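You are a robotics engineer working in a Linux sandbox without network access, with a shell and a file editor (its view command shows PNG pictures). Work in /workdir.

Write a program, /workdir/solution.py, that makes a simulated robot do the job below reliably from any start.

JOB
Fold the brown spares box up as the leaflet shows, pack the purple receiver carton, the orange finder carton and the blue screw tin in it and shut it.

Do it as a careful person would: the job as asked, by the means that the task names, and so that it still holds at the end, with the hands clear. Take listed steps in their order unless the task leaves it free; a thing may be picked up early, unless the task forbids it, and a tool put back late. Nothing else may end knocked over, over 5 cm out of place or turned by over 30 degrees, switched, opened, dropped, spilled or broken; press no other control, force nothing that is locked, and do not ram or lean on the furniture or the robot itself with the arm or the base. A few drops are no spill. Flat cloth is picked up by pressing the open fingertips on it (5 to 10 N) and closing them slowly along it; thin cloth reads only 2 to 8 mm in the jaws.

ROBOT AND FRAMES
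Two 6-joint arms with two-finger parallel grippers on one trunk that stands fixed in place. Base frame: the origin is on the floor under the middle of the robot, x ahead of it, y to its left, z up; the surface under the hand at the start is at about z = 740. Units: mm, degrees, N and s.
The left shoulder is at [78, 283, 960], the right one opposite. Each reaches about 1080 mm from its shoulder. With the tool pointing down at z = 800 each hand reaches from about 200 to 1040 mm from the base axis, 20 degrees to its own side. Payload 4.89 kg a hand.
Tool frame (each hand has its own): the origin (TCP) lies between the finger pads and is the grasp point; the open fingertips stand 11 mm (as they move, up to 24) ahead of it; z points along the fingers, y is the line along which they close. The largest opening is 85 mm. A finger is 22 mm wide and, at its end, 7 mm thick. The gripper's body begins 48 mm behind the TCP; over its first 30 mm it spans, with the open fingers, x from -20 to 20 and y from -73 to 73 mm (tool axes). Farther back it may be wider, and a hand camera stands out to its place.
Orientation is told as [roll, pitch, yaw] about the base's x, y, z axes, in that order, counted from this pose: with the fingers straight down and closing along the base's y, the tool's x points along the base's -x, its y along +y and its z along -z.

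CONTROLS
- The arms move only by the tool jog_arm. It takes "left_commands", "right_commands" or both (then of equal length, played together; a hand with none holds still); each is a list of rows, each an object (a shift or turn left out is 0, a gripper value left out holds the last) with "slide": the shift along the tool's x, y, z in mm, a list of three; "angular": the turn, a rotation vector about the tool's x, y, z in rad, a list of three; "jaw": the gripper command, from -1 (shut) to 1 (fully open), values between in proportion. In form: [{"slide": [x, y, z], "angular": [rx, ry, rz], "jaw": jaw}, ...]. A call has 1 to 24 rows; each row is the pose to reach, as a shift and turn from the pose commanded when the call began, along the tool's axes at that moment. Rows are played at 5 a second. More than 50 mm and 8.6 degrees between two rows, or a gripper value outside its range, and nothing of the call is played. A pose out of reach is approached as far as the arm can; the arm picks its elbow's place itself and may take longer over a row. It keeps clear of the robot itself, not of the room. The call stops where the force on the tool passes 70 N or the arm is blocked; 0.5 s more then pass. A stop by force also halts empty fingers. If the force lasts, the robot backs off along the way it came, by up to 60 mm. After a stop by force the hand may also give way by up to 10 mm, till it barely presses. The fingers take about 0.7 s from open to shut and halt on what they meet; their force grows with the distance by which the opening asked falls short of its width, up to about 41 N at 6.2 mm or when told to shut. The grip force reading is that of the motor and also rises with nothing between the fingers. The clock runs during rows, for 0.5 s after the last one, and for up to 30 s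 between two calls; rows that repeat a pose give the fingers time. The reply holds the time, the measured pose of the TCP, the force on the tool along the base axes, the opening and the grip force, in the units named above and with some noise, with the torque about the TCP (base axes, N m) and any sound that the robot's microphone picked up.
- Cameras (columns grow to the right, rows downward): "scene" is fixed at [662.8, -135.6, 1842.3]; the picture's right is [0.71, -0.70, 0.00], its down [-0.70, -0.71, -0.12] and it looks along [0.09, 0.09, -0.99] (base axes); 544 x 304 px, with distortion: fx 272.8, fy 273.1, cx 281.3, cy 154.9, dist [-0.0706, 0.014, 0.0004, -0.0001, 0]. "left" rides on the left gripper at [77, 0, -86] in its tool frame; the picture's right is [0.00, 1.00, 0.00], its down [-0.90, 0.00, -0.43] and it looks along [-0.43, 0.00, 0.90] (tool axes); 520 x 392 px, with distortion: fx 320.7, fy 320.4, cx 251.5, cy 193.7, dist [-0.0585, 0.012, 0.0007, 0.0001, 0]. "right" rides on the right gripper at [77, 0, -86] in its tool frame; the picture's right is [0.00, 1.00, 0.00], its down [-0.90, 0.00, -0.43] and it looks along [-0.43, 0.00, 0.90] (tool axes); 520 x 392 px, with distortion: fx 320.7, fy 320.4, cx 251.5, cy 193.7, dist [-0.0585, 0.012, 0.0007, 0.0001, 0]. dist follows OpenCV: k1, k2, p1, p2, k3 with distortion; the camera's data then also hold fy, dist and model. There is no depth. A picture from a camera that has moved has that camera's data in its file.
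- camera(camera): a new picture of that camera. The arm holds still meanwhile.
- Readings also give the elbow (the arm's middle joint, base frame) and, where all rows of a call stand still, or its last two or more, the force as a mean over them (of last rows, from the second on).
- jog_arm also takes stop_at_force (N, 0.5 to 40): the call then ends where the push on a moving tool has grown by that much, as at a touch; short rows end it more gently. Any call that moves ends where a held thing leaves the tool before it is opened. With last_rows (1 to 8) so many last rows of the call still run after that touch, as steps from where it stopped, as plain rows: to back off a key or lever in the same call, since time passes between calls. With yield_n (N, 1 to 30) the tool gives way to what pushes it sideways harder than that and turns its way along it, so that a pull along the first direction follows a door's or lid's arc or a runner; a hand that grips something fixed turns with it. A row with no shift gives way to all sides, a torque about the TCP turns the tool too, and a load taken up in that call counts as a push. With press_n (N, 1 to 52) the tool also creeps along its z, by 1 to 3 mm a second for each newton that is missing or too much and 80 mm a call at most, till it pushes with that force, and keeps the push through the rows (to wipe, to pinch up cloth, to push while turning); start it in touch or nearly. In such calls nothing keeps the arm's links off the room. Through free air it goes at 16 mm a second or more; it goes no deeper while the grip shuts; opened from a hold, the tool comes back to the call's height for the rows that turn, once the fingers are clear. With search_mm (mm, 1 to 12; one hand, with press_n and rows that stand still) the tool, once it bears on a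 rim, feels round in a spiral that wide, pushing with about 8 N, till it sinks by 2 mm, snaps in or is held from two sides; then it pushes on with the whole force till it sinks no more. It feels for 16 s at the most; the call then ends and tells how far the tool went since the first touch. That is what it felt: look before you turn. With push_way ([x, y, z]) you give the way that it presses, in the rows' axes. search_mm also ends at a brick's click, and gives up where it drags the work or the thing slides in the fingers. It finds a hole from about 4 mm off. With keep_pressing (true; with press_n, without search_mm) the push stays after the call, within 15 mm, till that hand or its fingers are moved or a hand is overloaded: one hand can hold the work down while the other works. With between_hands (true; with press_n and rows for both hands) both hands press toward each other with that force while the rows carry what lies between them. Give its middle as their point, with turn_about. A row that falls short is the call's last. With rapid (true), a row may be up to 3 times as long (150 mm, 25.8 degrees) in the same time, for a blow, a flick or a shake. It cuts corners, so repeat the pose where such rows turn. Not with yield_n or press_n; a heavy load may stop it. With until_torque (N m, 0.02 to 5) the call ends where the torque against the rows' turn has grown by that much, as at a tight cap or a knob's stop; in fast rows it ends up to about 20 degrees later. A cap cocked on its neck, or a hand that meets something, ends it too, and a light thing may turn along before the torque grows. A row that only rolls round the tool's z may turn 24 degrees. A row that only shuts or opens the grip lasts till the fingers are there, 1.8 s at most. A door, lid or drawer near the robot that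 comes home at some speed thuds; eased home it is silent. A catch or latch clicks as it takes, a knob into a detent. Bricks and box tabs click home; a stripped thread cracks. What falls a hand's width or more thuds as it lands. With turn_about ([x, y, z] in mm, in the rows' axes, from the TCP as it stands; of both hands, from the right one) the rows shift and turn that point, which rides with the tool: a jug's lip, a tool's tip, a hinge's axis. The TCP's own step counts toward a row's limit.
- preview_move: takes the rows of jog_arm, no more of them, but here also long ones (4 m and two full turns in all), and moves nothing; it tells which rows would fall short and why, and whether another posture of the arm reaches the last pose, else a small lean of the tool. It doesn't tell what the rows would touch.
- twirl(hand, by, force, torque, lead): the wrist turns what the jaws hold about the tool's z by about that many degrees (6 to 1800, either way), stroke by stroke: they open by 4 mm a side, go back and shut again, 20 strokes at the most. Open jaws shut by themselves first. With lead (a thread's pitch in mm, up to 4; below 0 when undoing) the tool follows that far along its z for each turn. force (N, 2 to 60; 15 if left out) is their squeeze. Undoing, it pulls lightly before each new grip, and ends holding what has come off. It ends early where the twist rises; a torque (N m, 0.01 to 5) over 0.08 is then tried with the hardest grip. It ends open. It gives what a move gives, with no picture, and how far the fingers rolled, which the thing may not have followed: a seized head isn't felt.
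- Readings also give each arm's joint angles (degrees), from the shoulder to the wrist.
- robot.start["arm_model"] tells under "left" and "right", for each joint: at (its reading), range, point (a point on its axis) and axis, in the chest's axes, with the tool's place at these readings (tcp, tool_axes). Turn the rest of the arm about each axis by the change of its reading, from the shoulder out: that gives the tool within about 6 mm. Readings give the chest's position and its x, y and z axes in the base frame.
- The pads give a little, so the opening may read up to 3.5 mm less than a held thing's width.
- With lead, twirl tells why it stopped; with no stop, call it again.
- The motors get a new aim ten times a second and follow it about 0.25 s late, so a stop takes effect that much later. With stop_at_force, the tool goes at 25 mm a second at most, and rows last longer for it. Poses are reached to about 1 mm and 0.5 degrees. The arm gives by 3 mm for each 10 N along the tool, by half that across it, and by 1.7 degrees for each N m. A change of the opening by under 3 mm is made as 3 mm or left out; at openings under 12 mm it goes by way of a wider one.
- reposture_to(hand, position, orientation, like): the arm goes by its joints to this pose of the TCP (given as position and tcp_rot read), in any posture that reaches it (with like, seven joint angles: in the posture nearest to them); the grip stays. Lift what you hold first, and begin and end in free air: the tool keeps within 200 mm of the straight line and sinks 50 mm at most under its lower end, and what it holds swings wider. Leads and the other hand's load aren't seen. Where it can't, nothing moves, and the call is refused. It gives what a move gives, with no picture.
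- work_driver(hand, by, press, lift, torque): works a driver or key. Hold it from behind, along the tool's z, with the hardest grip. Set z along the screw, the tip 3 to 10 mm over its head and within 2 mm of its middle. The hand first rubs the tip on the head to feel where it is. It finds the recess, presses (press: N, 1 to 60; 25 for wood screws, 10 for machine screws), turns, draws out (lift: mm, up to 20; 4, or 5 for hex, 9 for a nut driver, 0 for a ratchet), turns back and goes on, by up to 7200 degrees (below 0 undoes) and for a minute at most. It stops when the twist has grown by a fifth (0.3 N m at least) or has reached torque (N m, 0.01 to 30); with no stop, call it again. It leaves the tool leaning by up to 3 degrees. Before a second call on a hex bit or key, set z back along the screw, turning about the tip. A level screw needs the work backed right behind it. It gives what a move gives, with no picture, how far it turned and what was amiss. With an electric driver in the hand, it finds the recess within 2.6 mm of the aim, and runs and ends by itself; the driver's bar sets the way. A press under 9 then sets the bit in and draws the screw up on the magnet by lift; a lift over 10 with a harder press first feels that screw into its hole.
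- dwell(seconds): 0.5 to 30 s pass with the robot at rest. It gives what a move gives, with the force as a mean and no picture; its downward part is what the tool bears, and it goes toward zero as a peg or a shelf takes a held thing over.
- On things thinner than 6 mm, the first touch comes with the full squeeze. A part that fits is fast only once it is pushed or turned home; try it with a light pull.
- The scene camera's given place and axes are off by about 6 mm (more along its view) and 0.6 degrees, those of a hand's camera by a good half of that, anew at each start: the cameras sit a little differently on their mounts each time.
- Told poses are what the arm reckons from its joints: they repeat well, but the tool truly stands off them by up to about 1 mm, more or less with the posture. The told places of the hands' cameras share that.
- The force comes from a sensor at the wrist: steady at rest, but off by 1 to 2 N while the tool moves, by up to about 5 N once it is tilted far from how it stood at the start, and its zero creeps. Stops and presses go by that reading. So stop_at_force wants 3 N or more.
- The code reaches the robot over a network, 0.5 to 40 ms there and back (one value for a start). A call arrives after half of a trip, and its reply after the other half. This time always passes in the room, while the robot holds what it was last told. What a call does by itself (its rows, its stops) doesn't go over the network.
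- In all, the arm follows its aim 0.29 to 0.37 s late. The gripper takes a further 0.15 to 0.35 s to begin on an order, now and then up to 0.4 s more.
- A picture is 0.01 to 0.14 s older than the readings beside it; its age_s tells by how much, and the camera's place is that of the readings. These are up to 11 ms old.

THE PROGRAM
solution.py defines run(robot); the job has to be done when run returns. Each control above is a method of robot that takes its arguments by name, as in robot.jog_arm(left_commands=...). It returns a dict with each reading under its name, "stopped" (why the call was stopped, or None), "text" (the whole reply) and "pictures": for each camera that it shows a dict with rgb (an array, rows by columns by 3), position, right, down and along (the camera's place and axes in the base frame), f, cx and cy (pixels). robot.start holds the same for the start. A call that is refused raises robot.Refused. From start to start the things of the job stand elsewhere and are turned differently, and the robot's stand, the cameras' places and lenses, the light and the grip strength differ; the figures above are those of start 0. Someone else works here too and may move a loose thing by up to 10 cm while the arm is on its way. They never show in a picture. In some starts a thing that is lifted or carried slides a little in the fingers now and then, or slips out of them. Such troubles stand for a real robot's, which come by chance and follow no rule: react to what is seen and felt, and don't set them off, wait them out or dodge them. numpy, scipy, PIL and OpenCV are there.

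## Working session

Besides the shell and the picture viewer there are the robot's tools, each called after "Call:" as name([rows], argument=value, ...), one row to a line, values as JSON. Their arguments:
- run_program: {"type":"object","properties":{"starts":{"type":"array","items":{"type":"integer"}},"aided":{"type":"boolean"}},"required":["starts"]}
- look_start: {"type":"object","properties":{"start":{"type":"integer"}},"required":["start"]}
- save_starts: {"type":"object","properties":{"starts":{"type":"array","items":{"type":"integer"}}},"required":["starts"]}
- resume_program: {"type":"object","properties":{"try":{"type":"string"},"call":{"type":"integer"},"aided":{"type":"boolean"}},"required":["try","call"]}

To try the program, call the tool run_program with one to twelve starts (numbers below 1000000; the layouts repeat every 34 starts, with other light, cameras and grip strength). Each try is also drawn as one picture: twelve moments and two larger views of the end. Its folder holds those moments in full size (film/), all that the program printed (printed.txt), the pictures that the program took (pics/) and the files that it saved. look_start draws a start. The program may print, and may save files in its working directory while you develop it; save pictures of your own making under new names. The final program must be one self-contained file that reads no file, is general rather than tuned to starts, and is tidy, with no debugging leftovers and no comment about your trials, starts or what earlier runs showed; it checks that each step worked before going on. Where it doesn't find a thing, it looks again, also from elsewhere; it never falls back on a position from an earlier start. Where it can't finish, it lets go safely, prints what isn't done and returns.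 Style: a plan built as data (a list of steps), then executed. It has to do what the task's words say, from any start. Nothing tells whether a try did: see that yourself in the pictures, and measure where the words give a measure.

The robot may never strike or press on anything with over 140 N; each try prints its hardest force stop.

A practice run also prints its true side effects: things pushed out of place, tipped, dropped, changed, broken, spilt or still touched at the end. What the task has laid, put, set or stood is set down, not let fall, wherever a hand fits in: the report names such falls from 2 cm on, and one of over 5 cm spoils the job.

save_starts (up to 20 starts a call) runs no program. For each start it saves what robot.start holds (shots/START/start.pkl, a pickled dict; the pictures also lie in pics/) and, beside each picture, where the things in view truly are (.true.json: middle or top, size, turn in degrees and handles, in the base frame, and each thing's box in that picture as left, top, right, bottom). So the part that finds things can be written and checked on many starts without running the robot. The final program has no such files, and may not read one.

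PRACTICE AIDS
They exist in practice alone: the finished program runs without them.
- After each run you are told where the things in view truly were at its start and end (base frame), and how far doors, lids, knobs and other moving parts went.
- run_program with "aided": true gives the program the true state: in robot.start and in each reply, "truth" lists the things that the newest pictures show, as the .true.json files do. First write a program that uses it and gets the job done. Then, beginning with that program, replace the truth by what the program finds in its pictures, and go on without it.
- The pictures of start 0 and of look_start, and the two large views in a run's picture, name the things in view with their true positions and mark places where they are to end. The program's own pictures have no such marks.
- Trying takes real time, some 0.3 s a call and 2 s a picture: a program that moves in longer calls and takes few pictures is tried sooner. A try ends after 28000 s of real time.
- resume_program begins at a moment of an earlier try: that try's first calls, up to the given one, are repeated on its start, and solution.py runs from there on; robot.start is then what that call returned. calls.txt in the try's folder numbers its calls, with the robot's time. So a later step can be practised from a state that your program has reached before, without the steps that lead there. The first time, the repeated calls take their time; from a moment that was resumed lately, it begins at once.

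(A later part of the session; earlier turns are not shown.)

```bash
cd /workdir && cat src/30_vision.py src/40_bench.py
```

```text
# ---------------------------------------------------------------- seeing

CARD_HUE = -56.0
MOUNT_SPREAD = {'scene': vec(0.6, 0.6, 0.6, 5, 5, 8), 'left': vec(0.4, 0.4, 0.4, 3, 3, 4),
                'right': vec(0.4, 0.4, 0.4, 3, 3, 4)}


def sample(image, pixels):
    """The image at these pixels, interpolated; zero outside it."""
    flat = np.float32(pixels).reshape(-1, pixels.shape[-2], 2)
    values = cv2.remap(np.float32(image), flat, None, cv2.INTER_LINEAR, borderValue=0)
    return values.reshape(pixels.shape[:-1] + image.shape[2:])


def on_grid(centre, count, cell, z):
    """A square of points, count cells to each side of the centre; rows run along y."""
    x, y = np.meshgrid(*(middle + cell * np.arange(-count, count + 1) for middle in centre[:2]))
    return np.dstack([x, y, np.full_like(x, z)])


class Picture:
    """A picture in tones of the table's white, with its camera and the parts that the arms leave open."""

    def __init__(self, camera, data, mount_error, postures):
        self.camera, self.lens = camera, data['dist']
        self.focal, self.middle = vec(data['f'], data['fy']), vec(data['cx'], data['cy'])
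        self.told = Frame(np.column_stack([data['right'], data['down'], data['along']]), data['position'])
        self.correct(mount_error)
        rgb = np.float32(data['rgb']) + 6
        weakest = rgb.min(2)
        tone = rgb / np.median(rgb[weakest >= np.percentile(weakest, 92)], 0)
        self.light = tone.min(2)
        self.chroma = cv2.GaussianBlur(tone[..., ::2] - tone[..., 1:2], (0, 0), 0.6)
        self.strength = np.linalg.norm(self.chroma, axis=2)
        self.open = np.ones(weakest.shape, np.float32)
        for posture in postures:
            for centre, radius in zip(posture.centres, posture.radii):
                depth = self.frame.local(centre)[2]
                if depth > radius + 10:
                    u, v = np.int32(self.project(centre))
                    cv2.circle(self.open, (int(u), int(v)), int(self.focal[0] * (radius / depth + 0.015)), 0, -1)

    def correct(self, mount_error):
        self.frame = self.told.then(Frame(Rotation.from_rotvec(np.radians(mount_error[:3])).as_matrix(),
                                          mount_error[3:]))

    def project(self, points):
        local = self.frame.local(points)
        x, y = np.moveaxis(np.clip(local[..., :2] / np.maximum(local[..., 2:], 1), -4, 4), -1, 0)
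        k1, k2, p1, p2, k3 = self.lens
        r = np.minimum(x * x + y * y, 2.5)
        gain = 1 + r * (k1 + r * (k2 + r * k3))
        return np.stack([x * gain + 2 * p1 * x * y + p2 * (r + 2 * x * x),
                         y * gain + 2 * p2 * x * y + p1 * (r + 2 * y * y)], -1) * self.focal + self.middle

    def colour(self, hue, least=0.0):
        """From 0 to 1, how clearly each pixel has this hue."""
        along, aside = self.chroma @ level(hue)[:2], self.chroma @ level(hue + 90)[:2]
        return np.float32(np.clip((along - 1.8 * abs(aside) - least) / (0.08 - least / 2), 0, 1))

    def bare(self, light=0.55):
        return np.float32((self.light > light) & (self.strength < 0.06))

    def cover(self, parts):
        """The pixels that these convex sets of points cover."""
        mask = np.zeros(self.light.shape, np.float32)
        for pixels in parts:
            cv2.fillConvexPoly(mask, cv2.convexHull(np.int32(pixels.reshape(-1, 2) * 16)), 1, shift=4)
        return mask

    def search(self, evidence, marks, centre, span, cell, yaws):
        """Slides marks (x, y, height, weight) over the table; gives the score and place of their best match."""
        inner = round(span / cell)
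        margin = math.ceil(np.hypot(marks[:, 0], marks[:, 1]).max() / cell) + 1
        heights = np.round(marks[:, 2] / cell) * cell
        layers = {z: sample((2 * evidence - 1) * self.open,
                            self.project(on_grid(centre, inner + margin, cell, TABLE + z))) for z in set(heights)}
        best, size = (-math.inf, None), 2 * inner + 1
        for yaw in yaws:
            shifts = margin + np.int32(np.round(marks[:, :3] @ turn(UP, yaw).T / cell))
            total = sum(np.float32(weight) * layers[z][row:row + size, column:column + size]
                        for (column, row, _), z, weight in zip(shifts, heights, marks[:, 3]))
            _, score, _, (column, row) = cv2.minMaxLoc(total)
            if score > best[0]:
                best = score, {'x': centre[0] + (column - inner) * cell, 'y': centre[1] + (row - inner) * cell,
                               'yaw': float(yaw)}
        return best


def marks_of(inside, outside):
    """Marks for a search that scores 1 if all inside points show the colour and no outside point does."""
    return np.vstack([np.column_stack([points, np.full(len(points), sign / (2 * len(points)))])
                      for points, sign in ((np.array(inside), 1), (np.array(outside), -1))])


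def box_marks(state):
    card = box_points(state)
    grid = on_grid((0, 65), 14, 20.0, 0).reshape(-1, 3)
    apart = (cdist(grid[:, :2], card[:, :2]) - 0.4 * card[:, 2]).min(1)
    return marks_of(card[::len(card) // 130], grid[(apart > 8) & (apart < 32)])


class Body:
    """A thing made of flat plates. Its state holds x, y, yaw and the angles of its folds."""

    def __init__(self, outlines, thickness):
        self.faces, self.spans, following = {}, {}, []
        for name, outline in outlines.items():
            loop = along_outline(outline, 6)
            self.faces[name] = np.array([np.column_stack([loop, np.full(len(loop), z)]) for z in (0, thickness)])
            self.spans[name] = slice(len(following), len(following) + len(loop))
            following += list(len(following) + np.roll(np.arange(len(loop)), -1))
        self.following = np.array(following)

    def rims(self, picture, state):
        """The pixels of the plates' lower and upper rims."""
        frames = panel_frames(state)
        return picture.project(place_of(state)(np.hstack([frames[name](face) for name, face in self.faces.items()])))

    def cover(self, picture, state):
        rims = self.rims(picture, state)
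        return picture.cover(rims[:, span] for span in self.spans.values())

    def edges(self, picture, state):
        """The middles, normals and lengths of the rims' short pieces in the picture."""
        rims = self.rims(picture, state)
        along = (rims[:, self.following] - rims).mean(0)
        length = np.linalg.norm(along, axis=1) + 1e-9
        return (rims + rims[:, self.following]) / 2, along[:, ::-1] * (1, -1) / length[:, None], length

    def outline(self, picture, state, reach):
        """Finds the body's outline against the bare table, within some pixels of where the state puts it."""
        middles, normals, length = self.edges(picture, state)
        piece = np.tile(np.arange(len(length)), 2)
        normals = np.vstack([normals, -normals])
        face = (middles[:, piece] * normals).sum(2).argmax(0)
        points = middles[face, piece]
        beyond = points[:, None] + normals[:, None] * vec(2.5, 5)[:, None]
        free = sample((1 - self.cover(picture, state)) * picture.open, beyond).min(1) > 0.9
        face, piece, points, normals = (part[free & (length[piece] > 0.8)] for part in (face, piece, points, normals))
        if not len(points):
            return face, piece, points, normals, 0
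        offsets = np.arange(-reach, reach + 0.1, 0.5)

        def profile(image, shift):
            return sample(image, points[:, None] + normals[:, None] * (offsets + shift)[:, None])

        rise = profile(picture.light, 0.8) - profile(picture.light, -0.8)
        coloured = np.max([profile(picture.strength, -depth) for depth in (1.5, 3.5, 6)], 0) > 0.07
        rise *= coloured & (profile(picture.bare(), 3) > 0.5)
        peak = (rise / (1 + 0.5 * abs(offsets) / reach)).argmax(1)
        weights = np.maximum(rise - 0.4 * rise.max(1, keepdims=True), 0) * (abs(offsets - offsets[peak, None]) < 1.6)
        found = (rise.max(1) > 0.06) & (weights.sum(1) > 0)
        points = points + normals * (weights @ offsets / (weights.sum(1) + 1e-9))[:, None]
        return face[found], piece[found], points[found], normals[found], len(found)

    def fit(self, pictures, state, free=None, mounts=None, reaches=(10, 5, 3)):
        """Fits the place, the free folds and, if given, the cameras' mount errors to the outlines.

        Returns the new state and the least share of a picture's expected outline that was found to match."""
        spread = {'x': 15, 'y': 15, 'yaw': 5, **(free or {})}
        cameras = sorted({picture.camera for picture in pictures}) if mounts else []

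        def unpacked(values):
            for camera, error in zip(cameras, values[len(spread) + len(pictures):].reshape(-1, 6)):
                mounts[camera] = error * MOUNT_SPREAD[camera]
                for picture in pictures:
                    if picture.camera == camera:
                        picture.correct(mounts[camera])
            return {**state, **{key: state[key] + spread[key] * value for key, value in zip(spread, values)}}

        def misses(values):
            now = unpacked(values)
            return [((self.edges(picture, now)[0][face, piece] - points) * normals).sum(1) + 0.3 * glare
                    for picture, (face, piece, points, normals, _), glare
                    in zip(pictures, outlines, values[len(spread):])]

        def residuals(values):
            miss = np.hstack(misses(values)) / (0.25 * reach)
            return np.hstack([np.sign(miss) * np.sqrt(np.log1p(miss ** 2)), values])

        values = np.zeros(len(spread) + len(pictures) + 6 * len(cameras))
        for reach in reaches:
            outlines = [self.outline(picture, unpacked(values), reach) for picture in pictures]
            values = least_squares(residuals, values, max_nfev=12, ftol=1e-4).x
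        return unpacked(values), min(np.count_nonzero(abs(miss) < 1.5) / max(15, outline[4])
                                     for miss, outline in zip(misses(values), outlines))

    def scan(self, picture, state, name, angles):
        """The angle of one fold that best explains the card's colour and the edges in the picture."""
        evidence = (picture.colour(CARD_HUE) - picture.bare()) * picture.open
        shade = cv2.GaussianBlur(np.log(picture.light), (0, 0), 0.8)
        slope = np.dstack([cv2.Sobel(shade, -1, 1, 0), cv2.Sobel(shade, -1, 0, 1)]) / 8
        span = self.spans[name]

        def score(angle):
            trial = {**state, name: angle}
            middles, normals, length = self.edges(picture, trial)
            sharp = np.minimum(abs((sample(slope, middles[:, span]) * normals[span]).sum(2)).max(0) / 0.12, 1)
            seen = sample(picture.open, middles[0, span])
            return float((self.cover(picture, trial) * evidence).sum()) / 8 + (sharp - 0.3) * seen @ length[span]

        return float(max(angles, key=score))


BOX = Body({name: panel[3] for name, panel in PANELS.items()}, CARD)


class Item:
    """A thing to pack: its size, its hue, and how far from its middle that hue shows from above."""

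    def __init__(self, name, size, hue, least=0.0, round_=False):
        self.name, self.size, self.hue, self.least, self.round = name, vec(*size), hue, least, round_
        half = self.size[:2] / 2
        if round_:
            self.shape = np.array([half * level(a)[:2] for a in range(0, 360, 15)])
        else:
            self.shape = half * np.array([(1, -1), (1, 1), (-1, 1), (-1, -1)])
        self.body = Body({'floor': self.shape}, size[2])
        rim = along_outline(self.shape, 9)
        inside, outside = (np.column_stack([rim * (half + by) / half, np.full(len(rim), z)])
                           for by, z in ((-3, size[2] - 3), (14, 0)))
        self.marks = marks_of(inside, np.vstack([outside, [(0, 0, size[2])] * 4]) if round_ else outside)
        self.yaws = [0] if round_ else range(0, 180, 10)
        self.points = panel_points(self.shape) + UP * (size[2] - CARD / 2)


# The leaflet is a wedge; its frame has the origin in the middle of its lower edge and y towards its back.
LEAFLET_SLOPE = vec(0, 150, 260)
LEAFLET_MARKS = marks_of(
    *([EX * x + LEAFLET_SLOPE * up for up, row in rows for x in row] for rows in (
        ((0.74, (-165, -140, -52, 51, 150)), (0.455, (-155, -47, 56, 138, 168)), (0.157, (-116, -86, 88, 118))),
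        ((0.86, (-150, -50, 50, 150)), (0.6, (-150, -100, 0, 100)), (0.45, (-98, 5)),
         (0.16, (-180, -25, 25, 180)), (0.32, (-150, -100, 0))))))
LEAFLET_POINTS = np.array([vec(x, y, 8) + LEAFLET_SLOPE * k for x in np.linspace(-225, 225, 27)
                           for k in np.linspace(0, 1, 19) for y in np.linspace(-12, 200 - 190 * k, 5 if abs(x) > 220 else 2)])


# ---------------------------------------------------------------- sharing the bench between two arms

ARM_GAP, ELBOW_ROOM, THING_GAP, CARD_GAP, HOVER = 25.0, 90.0, 8.0, 5.0, 80.0
STIFFNESS, HOLD_FORCE = 2.5, 50.0


def thinned(poses, count=7):
    return [poses[k] for k in sorted({round(k) for k in np.linspace(0, len(poses) - 1, count)})]


def gap_between(centres, radii, tree):
    """The gap between a set of balls and a set of points."""
    return float((tree.query(centres)[0] - radii).min())


def hand_gap(pose, tree):
    """The gap between a hand, its pads left out, and a set of points."""
    balls = hand_balls(round(pose.opening))[12:]
    return gap_between(balls[:, :3] @ pose.axes.T + pose.tcp, balls[:, 3], tree)


def holds_on(spots, *states):
    """The poses, in the box frame, in which a shut hand presses on one of the spots and clears the card."""
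    card, holds = cKDTree(np.vstack([box_points(state) for state in states])), {}
    for key in itertools.product(spots, (15, 30, 42), range(0, 360, 30), (-1, 1)):
        spot, lean, direction, facing = key
        towards = level(direction)
        pose = Pose(spot + FINGER_HALF_WIDTH * (UP * sind(lean) - towards * cosd(lean)),
                    leaning(facing * towards, towards, lean))
        if hand_gap(pose, card) > CARD_GAP:
            holds[key] = pose
    return holds


class Demand:
    """What a step asks of the arms, in the box frame.

    ways: the working hand's poses, for each hand and variant; holds: where the other hand may press meanwhile;
    duet: pairs of poses that the working hand and the other one take at the same time later on."""

    def __init__(self, ways, holds=None, duet=()):
        self.ways, self.holds, self.duet = {key: thinned(way) for key, way in ways.items()}, holds, duet


def for_both(ways):
    return {(hand, variant): way for hand in HANDS for variant, way in ways.items()}


class Bench:
    """What is known of the table, and the ways of the arms over it."""

    def __init__(self, robot):
        self.arms = Arms(robot)
        self.state = dict.fromkeys([*PANELS, 'x', 'y', 'yaw'], 0.0)
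        self.items, self.fixtures, self.table = {}, {}, None
        self.holder, self.hold_key = None, None

    @property
    def box(self):
        return place_of(self.state)

    def things(self, but=None):
        """Points on everything that stands on the table apart from the box."""
        loose = [place_of(state)(item.points) for item, state in self.items.items() if item is not but]
        return cKDTree(np.vstack([*self.fixtures.values(), *loose]))

    def card(self):
        return cKDTree(self.box(box_points(self.state)))

    def inside_table(self, points):
        """How far these points lie within the table's edge."""
        return -(points[..., :2] @ self.table[:, :2].T + self.table[:, 2]).max(-1)

    # ways through free air

    def route(self, hand, goal):
        """A clear way from where the hand is to the goal, or None."""
        arms, start = self.arms, self.arms.aim[hand]
        other, things, card = arms.posture(OTHER[hand]), self.things(), self.card()

        def gaps(pose):
            posture = arms.posture(hand, pose)
            centres, radii = posture.centres, posture.radii
            if arms.laden[hand]:
                centres, radii = np.vstack([centres, LOAD_BALLS @ pose.axes.T + pose.tip]), np.r_[radii, [12] * 6]
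            return vec(posture.reserve, posture.gap_to(other.centres, other.radii), gap_between(centres, radii, things),
                       gap_between(centres, radii, card), (centres[:, 2] - radii).min() - TABLE)

        wanted = np.minimum(vec(6, ARM_GAP, 15, 12, 12), np.minimum(gaps(start), gaps(goal)) - 3)
        ways = [[]]
        for height in TABLE + vec(0, 110, 170, 240, 320, 400):
            above = [pose.at_height(max(height, start.tip[2], goal.tip[2])) for pose in (start, goal)]
            back = [pose.shifted(-pose.axes[:, 2] * max(0, height - pose.tip[2])) for pose in (start, goal)]
            ways += [above[:1], above[1:], above, back, [above[0], back[1]], [back[0], above[1]]]
            ways += [[ends[0], rest.at_height(above[0].tip[2]), ends[1]]
                     for rest in self.rests(hand)[:2] for ends in (above, back)]
        for way in ways:
            poses = [start]
            for pose in way + [goal]:
                leg = arms.swing(hand, poses[-1], pose)
                if any((gaps(step) < wanted).any() for step in leg):
                    break
                poses += leg
            else:
                return poses[1:]
        return None

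    def rests(self, hand):
        s = HANDS[hand]
        return [Pose(vec(x, s * y, TABLE + z), leaning(level(180 - s * 30)), self.arms.aim[hand].opening)
                for x, y, z in ((520, 300, 200), (420, 200, 200), (450, 480, 200), (330, 330, 330), (450, 480, 380))]

    def park(self, hand, clear_of=()):
        """Takes a hand back to its own side, well clear of these postures of the other arm; tells if it could."""
        things, card = self.things(), self.card()
        for rest in self.rests(hand):
            posture = self.arms.posture(hand, rest)
            if min(gap_between(posture.centres, posture.radii, tree) for tree in (things, card)) > 30 and \
                    all(posture.gap_to(other.centres, other.radii) > ELBOW_ROOM for other in clear_of):
                way = self.route(hand, rest)
                if way:
                    self.arms.glide(hand, *way)
                    return True
        return False

    def travel(self, hand, goal, then=()):
        """Brings a hand to the goal. An idle arm first makes room for that, and for the poses that follow."""
        other = OTHER[hand]
        postures = [self.arms.posture(hand, pose) for pose in (goal, *then)]
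        idle, busy = self.arms.posture(other), self.holder == other
        crowded = not busy and min(p.gap_to(idle.centres, idle.radii) for p in postures) < ELBOW_ROOM
        way = None if crowded else self.route(hand, goal)
        if not way and not busy and not self.park(other, postures):
            self.park(hand)
            self.park(other, postures)
        way = way or self.route(hand, goal)
        if not way:
            raise Trouble(f'the {hand} hand finds no clear way')
        self.arms.glide(hand, *way)

    # which hand does what

    def room_for(self, hand, poses, things, margin=0):
        """The arm's postures along these poses, or None if one is out of reach or too near a thing."""
        postures = []
        for pose in poses:
            posture = self.arms.posture(hand, pose)
            if not posture.possible(margin) or (postures and abs(posture.spin - postures[-1].spin) > 120) or \
                    gap_between(posture.centres, posture.radii, things) < THING_GAP + margin:
                return None
            postures.append(posture)
        return postures

    def options(self, demand, box, things, margin=0):
        """Yields (merit, hand, variant, hold) for each way to meet a demand with the box at this place."""

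        @functools.lru_cache(maxsize=None)
        def holding(hand, key):
            poses = [demand.holds[key].placed(box)]
            found = self.inside_table(poses[0].tip) > 20 and self.room_for(hand, poses, things, margin)
            return found[0] if found else None

        def in_duet(hand, pair):
            both = [self.room_for(h, [pose.placed(box)], things, margin) for h, pose in zip((hand, OTHER[hand]), pair)]
            return all(both) and both[0][0].gap_to(both[1][0].centres, both[1][0].radii) > ARM_GAP / 2 + margin

        for rank, ((hand, variant), way) in enumerate(demand.ways.items()):
            postures = self.room_for(hand, [pose.placed(box) for pose in reversed(way)], things, margin)
            if not postures or not all(in_duet(hand, pair) for pair in demand.duet):
                continue
            merit = min(60, *(p.reserve for p in postures)) / 3 - variant[0] \
                - abs(postures[-1].spin - self.arms.posture(hand).spin) / 30
            if demand.holds is None:
                yield merit, hand, variant, None
                continue
            centres, radii = np.vstack([p.centres for p in postures]), np.hstack([p.radii for p in postures])
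            for key in demand.holds:
                posture = holding(OTHER[hand], key)
                gap = posture.gap_to(centres, radii) if posture else 0
                if gap > ARM_GAP + margin:
                    kept = 30 * ((self.holder, self.hold_key) == (OTHER[hand], key))
                    yield merit + min(gap, 70) / 2 + min(posture.reserve, 60) / 6 - key[1] / 5 + kept, hand, variant, key

    def cast(self, demand):
        """The best of the options where the box now stands, or None."""
        return max(self.options(demand, self.box, self.things()), key=lambda option: option[0], default=None)

    # holding the box down

    def hold(self, hand, key, pose):
        """Presses the box to the table and keeps it there."""
        arms = self.arms
        self.let_go()
        self.travel(hand, pose.at_height(TABLE + HOVER + 10), [pose])
        arms.glide(hand, pose.shifted(UP * 6))
        if not arms.touch(hand, pose.shifted(UP * -6)):
            raise Trouble('the holding hand does not meet the box')
        self.holder, self.hold_key = hand, key
        arms.press(hand, HOLD_FORCE)
        sideways = np.clip(arms.force(hand) * (1, 1, 0) / 4, -4, 4)
        arms.press(hand, HOLD_FORCE, [arms.aim[hand].shifted(sideways)] * 3, keep=True)

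    def let_go(self, hand=None):
        if self.holder and hand in (None, self.holder):
            hand, self.holder, self.hold_key = self.holder, None, None
            self.arms.lift_off(hand, 30)
            self.arms.glide(hand, self.arms.aim[hand].at_height(TABLE + HOVER + 10))

    def free_hands(self):
        """Sets down whatever is held, opens a little and lifts both hands off the work."""
        arms = self.arms
        for hand in sorted(HANDS, key=lambda hand: hand == self.holder):
            if hand == self.holder:
                self.let_go()
                continue
            arms.resume_from_readings(hand)
            if arms.laden[hand]:
                arms.touch(hand, arms.aim[hand].at_height(TABLE + 2))
                arms.laden[hand] = False
            here = arms.measured(hand)
            if hand_gap(here, self.card()) < 40 or here.tip[2] < TABLE + HOVER:
                here = here.opened(min(WIDEST, here.opening + 14))
                arms.play(hand, in_steps(arms.aim[hand], [here] * 4))
                arms.play(hand, in_steps(arms.aim[hand], [here.shifted(-here.axes[:, 2] * 70)], 15))

    # where the box should stand

    def footprint_gap(self, places, things):
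        """For each place (x, y, yaw): how far the box keeps from other things, and its tray from the table's edge."""
        card, tray = box_points(self.state)[::12], box_points({}, ['floor'])[::20]
        gaps = []
        for x, y, yaw in places:
            box = place_of({'x': x, 'y': y, 'yaw': yaw})
            inside = min(self.inside_table(box(tray)).min(), self.inside_table(box(card)).min() + 40)
            gaps.append(inside if inside < 0 else min(inside, things.query(box(card), distance_upper_bound=60)[0].min()))
        return np.array(gaps)

    def better_place(self, demands, grips, most_turn):
        """The place at which the longest run of these demands can be met, and a grip that takes the box there."""
        things, here = self.things(), vec(*(self.state[key] for key in ('x', 'y', 'yaw')))
        moves = sorted(itertools.product(range(-300, 301, 30), range(-300, 301, 30),
                                         range(-most_turn, most_turn + 1, 15)), key=lambda m: norm(vec(*m) * (1, 1, 2)))
        places = here + moves
        least = min(12, self.footprint_gap([here], things)[0] - 2)
        best, longest = None, 0
        for place in places[self.footprint_gap(places, things) > 18]:
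            box = place_of(dict(zip(('x', 'y', 'yaw'), place)))

            def met(demand):
                return next(self.options(demand, box, things, margin=8), None)

            if not all(met(demand) for demand in demands[longest::-1]):
                continue
            path = np.linspace(here, place, 9)
            if self.footprint_gap(path, things).min() < least:
                continue
            boxes = [place_of(dict(zip(('x', 'y', 'yaw'), point))) for point in path]
            for (hand, _), grip in grips.items():
                if self.room_for(hand, [grip.placed(frame) for frame in boxes], things):
                    best = place, hand, grip, boxes
                    longest += len(list(itertools.takewhile(met, demands[longest:])))
                    break
            if longest == len(demands):
                break
        return best
```

```bash
cd /workdir && cat src/45_eyes.py src/70_plan.py
```

```text
# ---------------------------------------------------------------- looking

STANDS = ((330, 400, 380), (640, 150, 400), (620, 480, 380))
CLEAR_VIEW = turn(EY, 14)


def visible_share(eye, axes, points, centres, radii):
    """The share of the points that a hand camera sees past these balls."""
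    rays = points - eye
    length = np.linalg.norm(rays, axis=1)
    local = rays @ axes @ turn(EY, -25.5)
    in_frame = (abs(local[:, 0]) < 0.57 * local[:, 2]) & (abs(local[:, 1]) < 0.75 * local[:, 2])
    apart = np.linalg.norm(centres - eye, axis=1)
    along = rays / length[:, None] @ (centres - eye).T
    hidden = (apart > radii + 20) & (along > 0) & (along < length[:, None]) & (apart ** 2 - along ** 2 < (radii + 4) ** 2)
    return float(np.mean(in_frame & ~hidden.any(1)))


class Eyes:
    """Finds the things, and measures the box's place and folds."""

    def __init__(self, bench, items):
        self.bench, self.arms, self.items = bench, bench.arms, items
        self.mounts = {camera: np.zeros(6) for camera in MOUNT_SPREAD}

    def picture(self, camera):
        arms = self.arms
        if camera in HANDS:
            arms.play(camera, [arms.aim[camera]])
        data = arms.robot.camera(camera=camera)['pictures'][camera]
        return Picture(camera, data, self.mounts[camera], [arms.posture(hand, arms.measured(hand)) for hand in HANDS])

    def view(self, hand, target, eye, point_sets, spin=None):
        """A picture from the hand's camera, from the place near the eye that shows the points best."""
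        bench, arms = self.bench, self.arms
        other, things, card = arms.posture(OTHER[hand]), bench.things(), bench.card()
        spin = arms.posture(hand).spin if spin is None else spin
        shifts = [vec(0, 0, 0)] + [level(a) * r for r in (50, 120) for a in range(0, 360, 60)]
        choices = []
        for shift, rise, facing in itertools.product(shifts, (0, 70), range(0, 360, 30)):
            at = eye + shift + UP * rise
            axes = tool_axes(target - at, level(facing)) @ CLEAR_VIEW
            pose = Pose(at + axes @ (UP * tip_ahead(0) - CAMERA_AT), axes)
            posture = arms.posture(hand, pose)
            centres, radii = posture.centres, posture.radii
            if posture.possible(5) and (bench.holder is None or posture.gap_to(other.centres, other.radii) > ARM_GAP) \
                    and min(gap_between(centres, radii, things), gap_between(centres, radii, card)) > 25:
                if bench.holder:
                    centres, radii = np.vstack([centres, other.centres]), np.hstack([radii, other.radii])
                seen = np.mean([visible_share(at, axes, points, centres, radii) for points in point_sets])
                choices.append((100 * seen - norm(shift) / 5 - rise / 12 - abs(posture.spin - spin) / 10, pose))
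        for _, pose in sorted(choices, key=lambda choice: -choice[0])[:12]:
            if bench.holder is None or bench.route(hand, pose):
                bench.travel(hand, pose, [pose.shifted((target - pose.tip) * 0.6)])
                return self.picture(hand)
        raise Trouble(f'the {hand} hand finds no place to look from')

    def overviews(self):
        """Pictures of the whole table, with the arms in one place after another."""
        bench, arms = self.bench, self.arms
        bench.let_go()
        for x, y, z in STANDS:
            for hand, s in sorted(HANDS.items(), key=lambda pair: -pair[1] * arms.aim[pair[0]].tip[1]):
                stand = Pose(vec(x, s * y, TABLE + z), leaning(level(180 - s * 20)))
                if bench.fixtures:
                    bench.travel(hand, stand)
                else:
                    arms.glide(hand, arms.aim[hand].opened(0).at_height(max(stand.tip[2], arms.aim[hand].tip[2])))
                    arms.glide(hand, *arms.swing(hand, arms.aim[hand], stand))
            for camera in MOUNT_SPREAD:
                yield self.picture(camera)

    # the box

    def find_box(self, picture):
        state = self.bench.state
        score, place = picture.search(picture.colour(CARD_HUE), box_marks(state), (700, 0), 550, 10, range(0, 360, 4))
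        if score > 0.55:
            state.update(BOX.fit([picture], {**state, **place}, reaches=(8, 4))[0])
        return score > 0.55

    def measure(self, picture, scans):
        """Updates the box's place, and the folds named in scans, from a picture; tells whether the model fits it."""
        known = self.bench.state
        _, place = picture.search(picture.colour(CARD_HUE), box_marks(known), (known['x'], known['y']), 140, 5,
                                  known['yaw'] + np.arange(-39, 40, 3))
        free = {name: 10 if name in scans else 1.5 for name in PANELS if name in scans or known[name]}
        results = []
        for state in (known, {**known, **place}):
            state = BOX.fit([picture], state, reaches=(12,))[0]
            if results and apart(state, results[0][0]) < 3:
                continue
            for name, (low, high) in scans.items():
                state[name] = BOX.scan(picture, state, name, np.arange(low, high + 1, 2.0))
            results.append(BOX.fit([picture], state, free, reaches=(6, 3)))
        state, match = max(results, key=lambda result: result[1])
        if match > 0.55:
            known.update(state)
        return match > 0.55

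    def view_box(self, hand, target, eye, names=(), spin=None):
        box, state = self.bench.box, self.bench.state
        point_sets = [box(box_points(state)[::25])] + [box(box_points(state, [name])[::3]) for name in list(names)[:1]]
        return self.view(hand, box(target), box(eye), point_sets, spin)

    def look(self, hand, target=None, eye=None, scans=None):
        """Measures the box with a hand's camera; if that fails, from higher up, and then after finding it anew."""
        scans, target = scans or {}, vec(0, 30, 0) if target is None else target
        eye = target + UP * 320 if eye is None else eye
        for attempt in range(3):
            if attempt == 2 and not any(self.find_box(picture) for picture in self.overviews()):
                break
            if self.measure(self.view_box(hand, target, eye + UP * 70 * min(attempt, 1), scans), scans):
                return
        raise Trouble('the box is not where and as it should be')

    # the other things

    def unexplained(self, picture):
        """The part of a picture that neither the box nor the leaflet covers."""
        leaflet = [picture.project(points) for name, points in self.bench.fixtures.items() if name == 'leaflet']
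        return (1 - BOX.cover(picture, self.bench.state)) * (1 - picture.cover(leaflet))

    def find_leaflet(self, picture):
        evidence = picture.colour(CARD_HUE, 0.04) * (1 - BOX.cover(picture, self.bench.state))
        score, place = picture.search(evidence, LEAFLET_MARKS, (750, 0), 750, 8, range(0, 360, 4))
        if score > 0.5:
            _, place = picture.search(cv2.GaussianBlur(evidence, (0, 0), 2.5), LEAFLET_MARKS, (place['x'], place['y']),
                                      30, 3, place['yaw'] + np.arange(-8, 9))
            self.bench.fixtures['leaflet'] = place_of(place)(LEAFLET_POINTS)
        return score > 0.5

    def find_item(self, item, picture, near=None, span=130):
        """The item's place if the picture shows it, near the given point or anywhere on the table."""
        evidence = picture.colour(item.hue, item.least)
        if near is None:
            top = picture.cover([picture.project(self.table_points())])
            leaflet = picture.cover([picture.project(self.bench.fixtures['leaflet'])])
            score, place = picture.search(evidence * top * (1 - leaflet), item.marks, (650, 0), 600, 4, item.yaws)
        else:
            score, place = picture.search(evidence, item.marks, near, span, 2, item.yaws)
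        return place if score > 0.6 else None

    def table_points(self):
        grid = on_grid((650, 0), 30, 20.0, TABLE).reshape(-1, 3)
        return grid[self.bench.inside_table(grid) > -20]

    def chart(self, picture):
        """Outlines the table, and marks whatever else lies on it."""
        bench = self.bench
        grid = on_grid(bench.box.origin, 170, 4.0, TABLE)
        pixels, rest = picture.project(grid), self.unexplained(picture) * picture.open
        bare = cv2.morphologyEx(np.uint8(sample(picture.bare(0.62) * rest, pixels) > 0.6), cv2.MORPH_OPEN, np.ones((4, 4)))
        labels = cv2.connectedComponents(bare, connectivity=4)[1]
        near = labels[110:230, 110:230]
        if not near.any():
            return False
        bench.table = ConvexHull(grid[labels == np.bincount(near[near > 0]).argmax()][:, :2]).equations
        other = sample((1 - picture.bare()) * cv2.erode(rest, np.ones((5, 5))), pixels) > 0.8
        self.clutter = grid[other & (bench.inside_table(grid) > 20)][::2]
        return True

    def calibrate(self, overview):
        """Finds how the cameras sit on their mounts, from several views of the flat blank."""
        pictures, middle = [overview], vec(0, 60, 0)
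        for hand in HANDS:
            for y, spin in ((-30, -70), (60, 0), (150, 70)):
                pictures.append(self.view_box(hand, middle, vec(0, y, 350), spin=spin))
                self.measure(pictures[-1], {})
        state, match = BOX.fit(pictures, self.bench.state, mounts=self.mounts, reaches=(10, 6, 3))
        self.bench.state.update(state)
        return match > 0.6

    def survey(self):
        """Finds the blank, the leaflet, the table and the things to pack, and calibrates the cameras."""
        bench = self.bench
        for _ in range(3):
            overview = next((picture for picture in self.overviews()
                             if self.find_box(picture) and self.find_leaflet(picture)), None)
            if overview is None:
                raise Trouble('the flat box and its leaflet are not to be seen')
            if self.calibrate(overview) and self.find_leaflet(overview) and self.chart(overview):
                break
        else:
            raise Trouble('the cameras do not agree on where the box lies')
        self.find_items(self.items, [overview])
        for state in bench.items.values():
            self.clutter = self.clutter[np.linalg.norm(self.clutter - place_of(state).origin, axis=1) > 60]
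        bench.fixtures['clutter'] = np.vstack([self.clutter + UP * z for z in (5, 30, 55)])

    def find_items(self, items, pictures=()):
        missing = list(items)
        for picture in itertools.chain(pictures, self.overviews()):
            for item in list(missing):
                place = self.find_item(item, picture)
                if place:
                    self.bench.items[item] = place
                    missing.remove(item)
            if not missing:
                return
        raise Trouble(f'the {missing[0].name} is not to be seen')


# ---------------------------------------------------------------- the plan

ATTEMPTS = 4
PURPLE = Item('purple receiver carton', (62, 42, 18), hue=65)
ORANGE = Item('orange finder carton', (50, 36, 19), hue=-26, least=0.07)
TIN = Item('blue screw tin', (48, 48, 18), hue=116, round_=True)


def make_plan():
    """The stages in their order; the steps within a stage may be taken in any order."""
    return [
        [side_wall(1), side_wall(-1)],
        [Ear(1, -1), Ear(1, 1), Ear(-1, 1), Ear(-1, -1)],
        [FrontWall()],
        [InnerWall()],
        [Tabs()],
        [lid_wing(1), lid_wing(-1), lid_flap()],
        [RaiseLid()],
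        [BackWall()],
        [Pack(PURPLE, -38, -12, yaw=0)],
        [Pack(ORANGE, 44, -12, yaw=0)],
        [Pack(TIN, 0, 42, yaw=90)],
        [Shut()],
    ]


def move_box(bench, eyes, steps):
    """Slides the box to where the arms can do as many of the coming steps as possible."""
    arms, state, demands = bench.arms, dict(bench.state), []
    for step in steps:
        demands.append(step.demand(bench, state))
        state.update(step.outcome)
    walls = [s for s in (1, -1) if bench.state[NAMED_SIDE[s] + ' side'] > 75]
    grips = {(s, facing): Pose(vec(s * SIDE_X, 0, 22), leaning(facing * EY)) for s in walls for facing in (1, -1)}
    if not walls:
        grips = {(y, x): Pose(vec(0, y, CARD), leaning(level(x))) for y in (60, 0, 130) for x in (0, 90, 180, 270)}
    choice = bench.better_place(demands, for_both(grips), 120 if walls else 0)
    if not choice:
        raise Trouble('there is no place on the table where the arms can go on with the box')
    place, hand, grip, boxes = choice
    path = [grip.placed(box) for box in boxes]
    bench.let_go()
    bench.travel(hand, path[0].opened(36 if walls else 0).at_height(TABLE + HOVER), path)
    if walls:
        arms.glide(hand, path[0].opened(36), step=15)
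        arms.glide(hand, *path[:1] * 4)
        arms.glide(hand, *path, step=14)
        arms.glide(hand, *[path[-1].opened(30)] * 4)
        arms.glide(hand, path[-1].opened(30).at_height(TABLE + HOVER))
    else:
        arms.glide(hand, path[0].shifted(UP * 6))
        arms.touch(hand, path[0].shifted(UP * -6))
        arms.press(hand, 20, [pose.at_height(arms.aim[hand].tip[2]) for pose in path], step=12)
        arms.lift_off(hand, HOVER)
    bench.state.update(zip(('x', 'y', 'yaw'), place))
    eyes.look(hand)


def choose(bench, eyes, stage, later):
    """The step of this stage that the arms can do best, with its option; the box is moved if there is none."""
    for _ in range(3):
        demands = {step: step.demand(bench, bench.state) for step in stage}
        options = {step: bench.cast(demand) for step, demand in demands.items()}
        possible = [step for step in stage if options[step]]
        if possible:
            step = max(possible, key=lambda step: options[step][0])
            return step, demands[step], options[step]
        move_box(bench, eyes, stage + later)
    raise Trouble('the arms cannot get at the box')


def attempt(bench, eyes, step, demand, option):
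    """Does a step once, and tells whether it worked."""
    _, hand, variant, key = option
    try:
        if key is None:
            bench.let_go()
        elif (bench.holder, bench.hold_key) != (OTHER[hand], key):
            planned = dict(bench.state)
            bench.hold(OTHER[hand], key, demand.holds[key].placed(bench.box))
            eyes.look(hand, step.target)
            if apart(bench.state, planned) > 12:
                bench.let_go()
                return False
        step.perform(bench, eyes, hand, variant)
    except Trouble as trouble:
        print(f'{step.label}: {trouble}')
        bench.free_hands()
    return step.check(bench, eyes, hand)


def execute(bench, eyes, plan):
    """Works through the plan and strikes out each step once it is seen to be done."""
    failures = collections.Counter()
    while plan:
        step, demand, option = choose(bench, eyes, plan[0], sum(plan[1:], []))
        if attempt(bench, eyes, step, demand, option):
            print(f'done: {step.label}')
            plan[0].remove(step)
            if not plan[0]:
                plan.pop(0)
        else:
            failures[step] += 1
            if failures[step] == ATTEMPTS:
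                raise Trouble(f'cannot {step.label}')


def run(robot):
    bench, plan = Bench(robot), make_plan()
    eyes = Eyes(bench, [PURPLE, ORANGE, TIN])
    try:
        eyes.survey()
        execute(bench, eyes, plan)
        print('The box is folded, packed and shut.')
    except (Trouble, robot.Refused) as trouble:
        print(f'Stopped: {trouble}. Not done: ' + '; '.join(step.label for stage in plan for step in stage))
    with contextlib.suppress(Trouble, robot.Refused):
        bench.free_hands()
```

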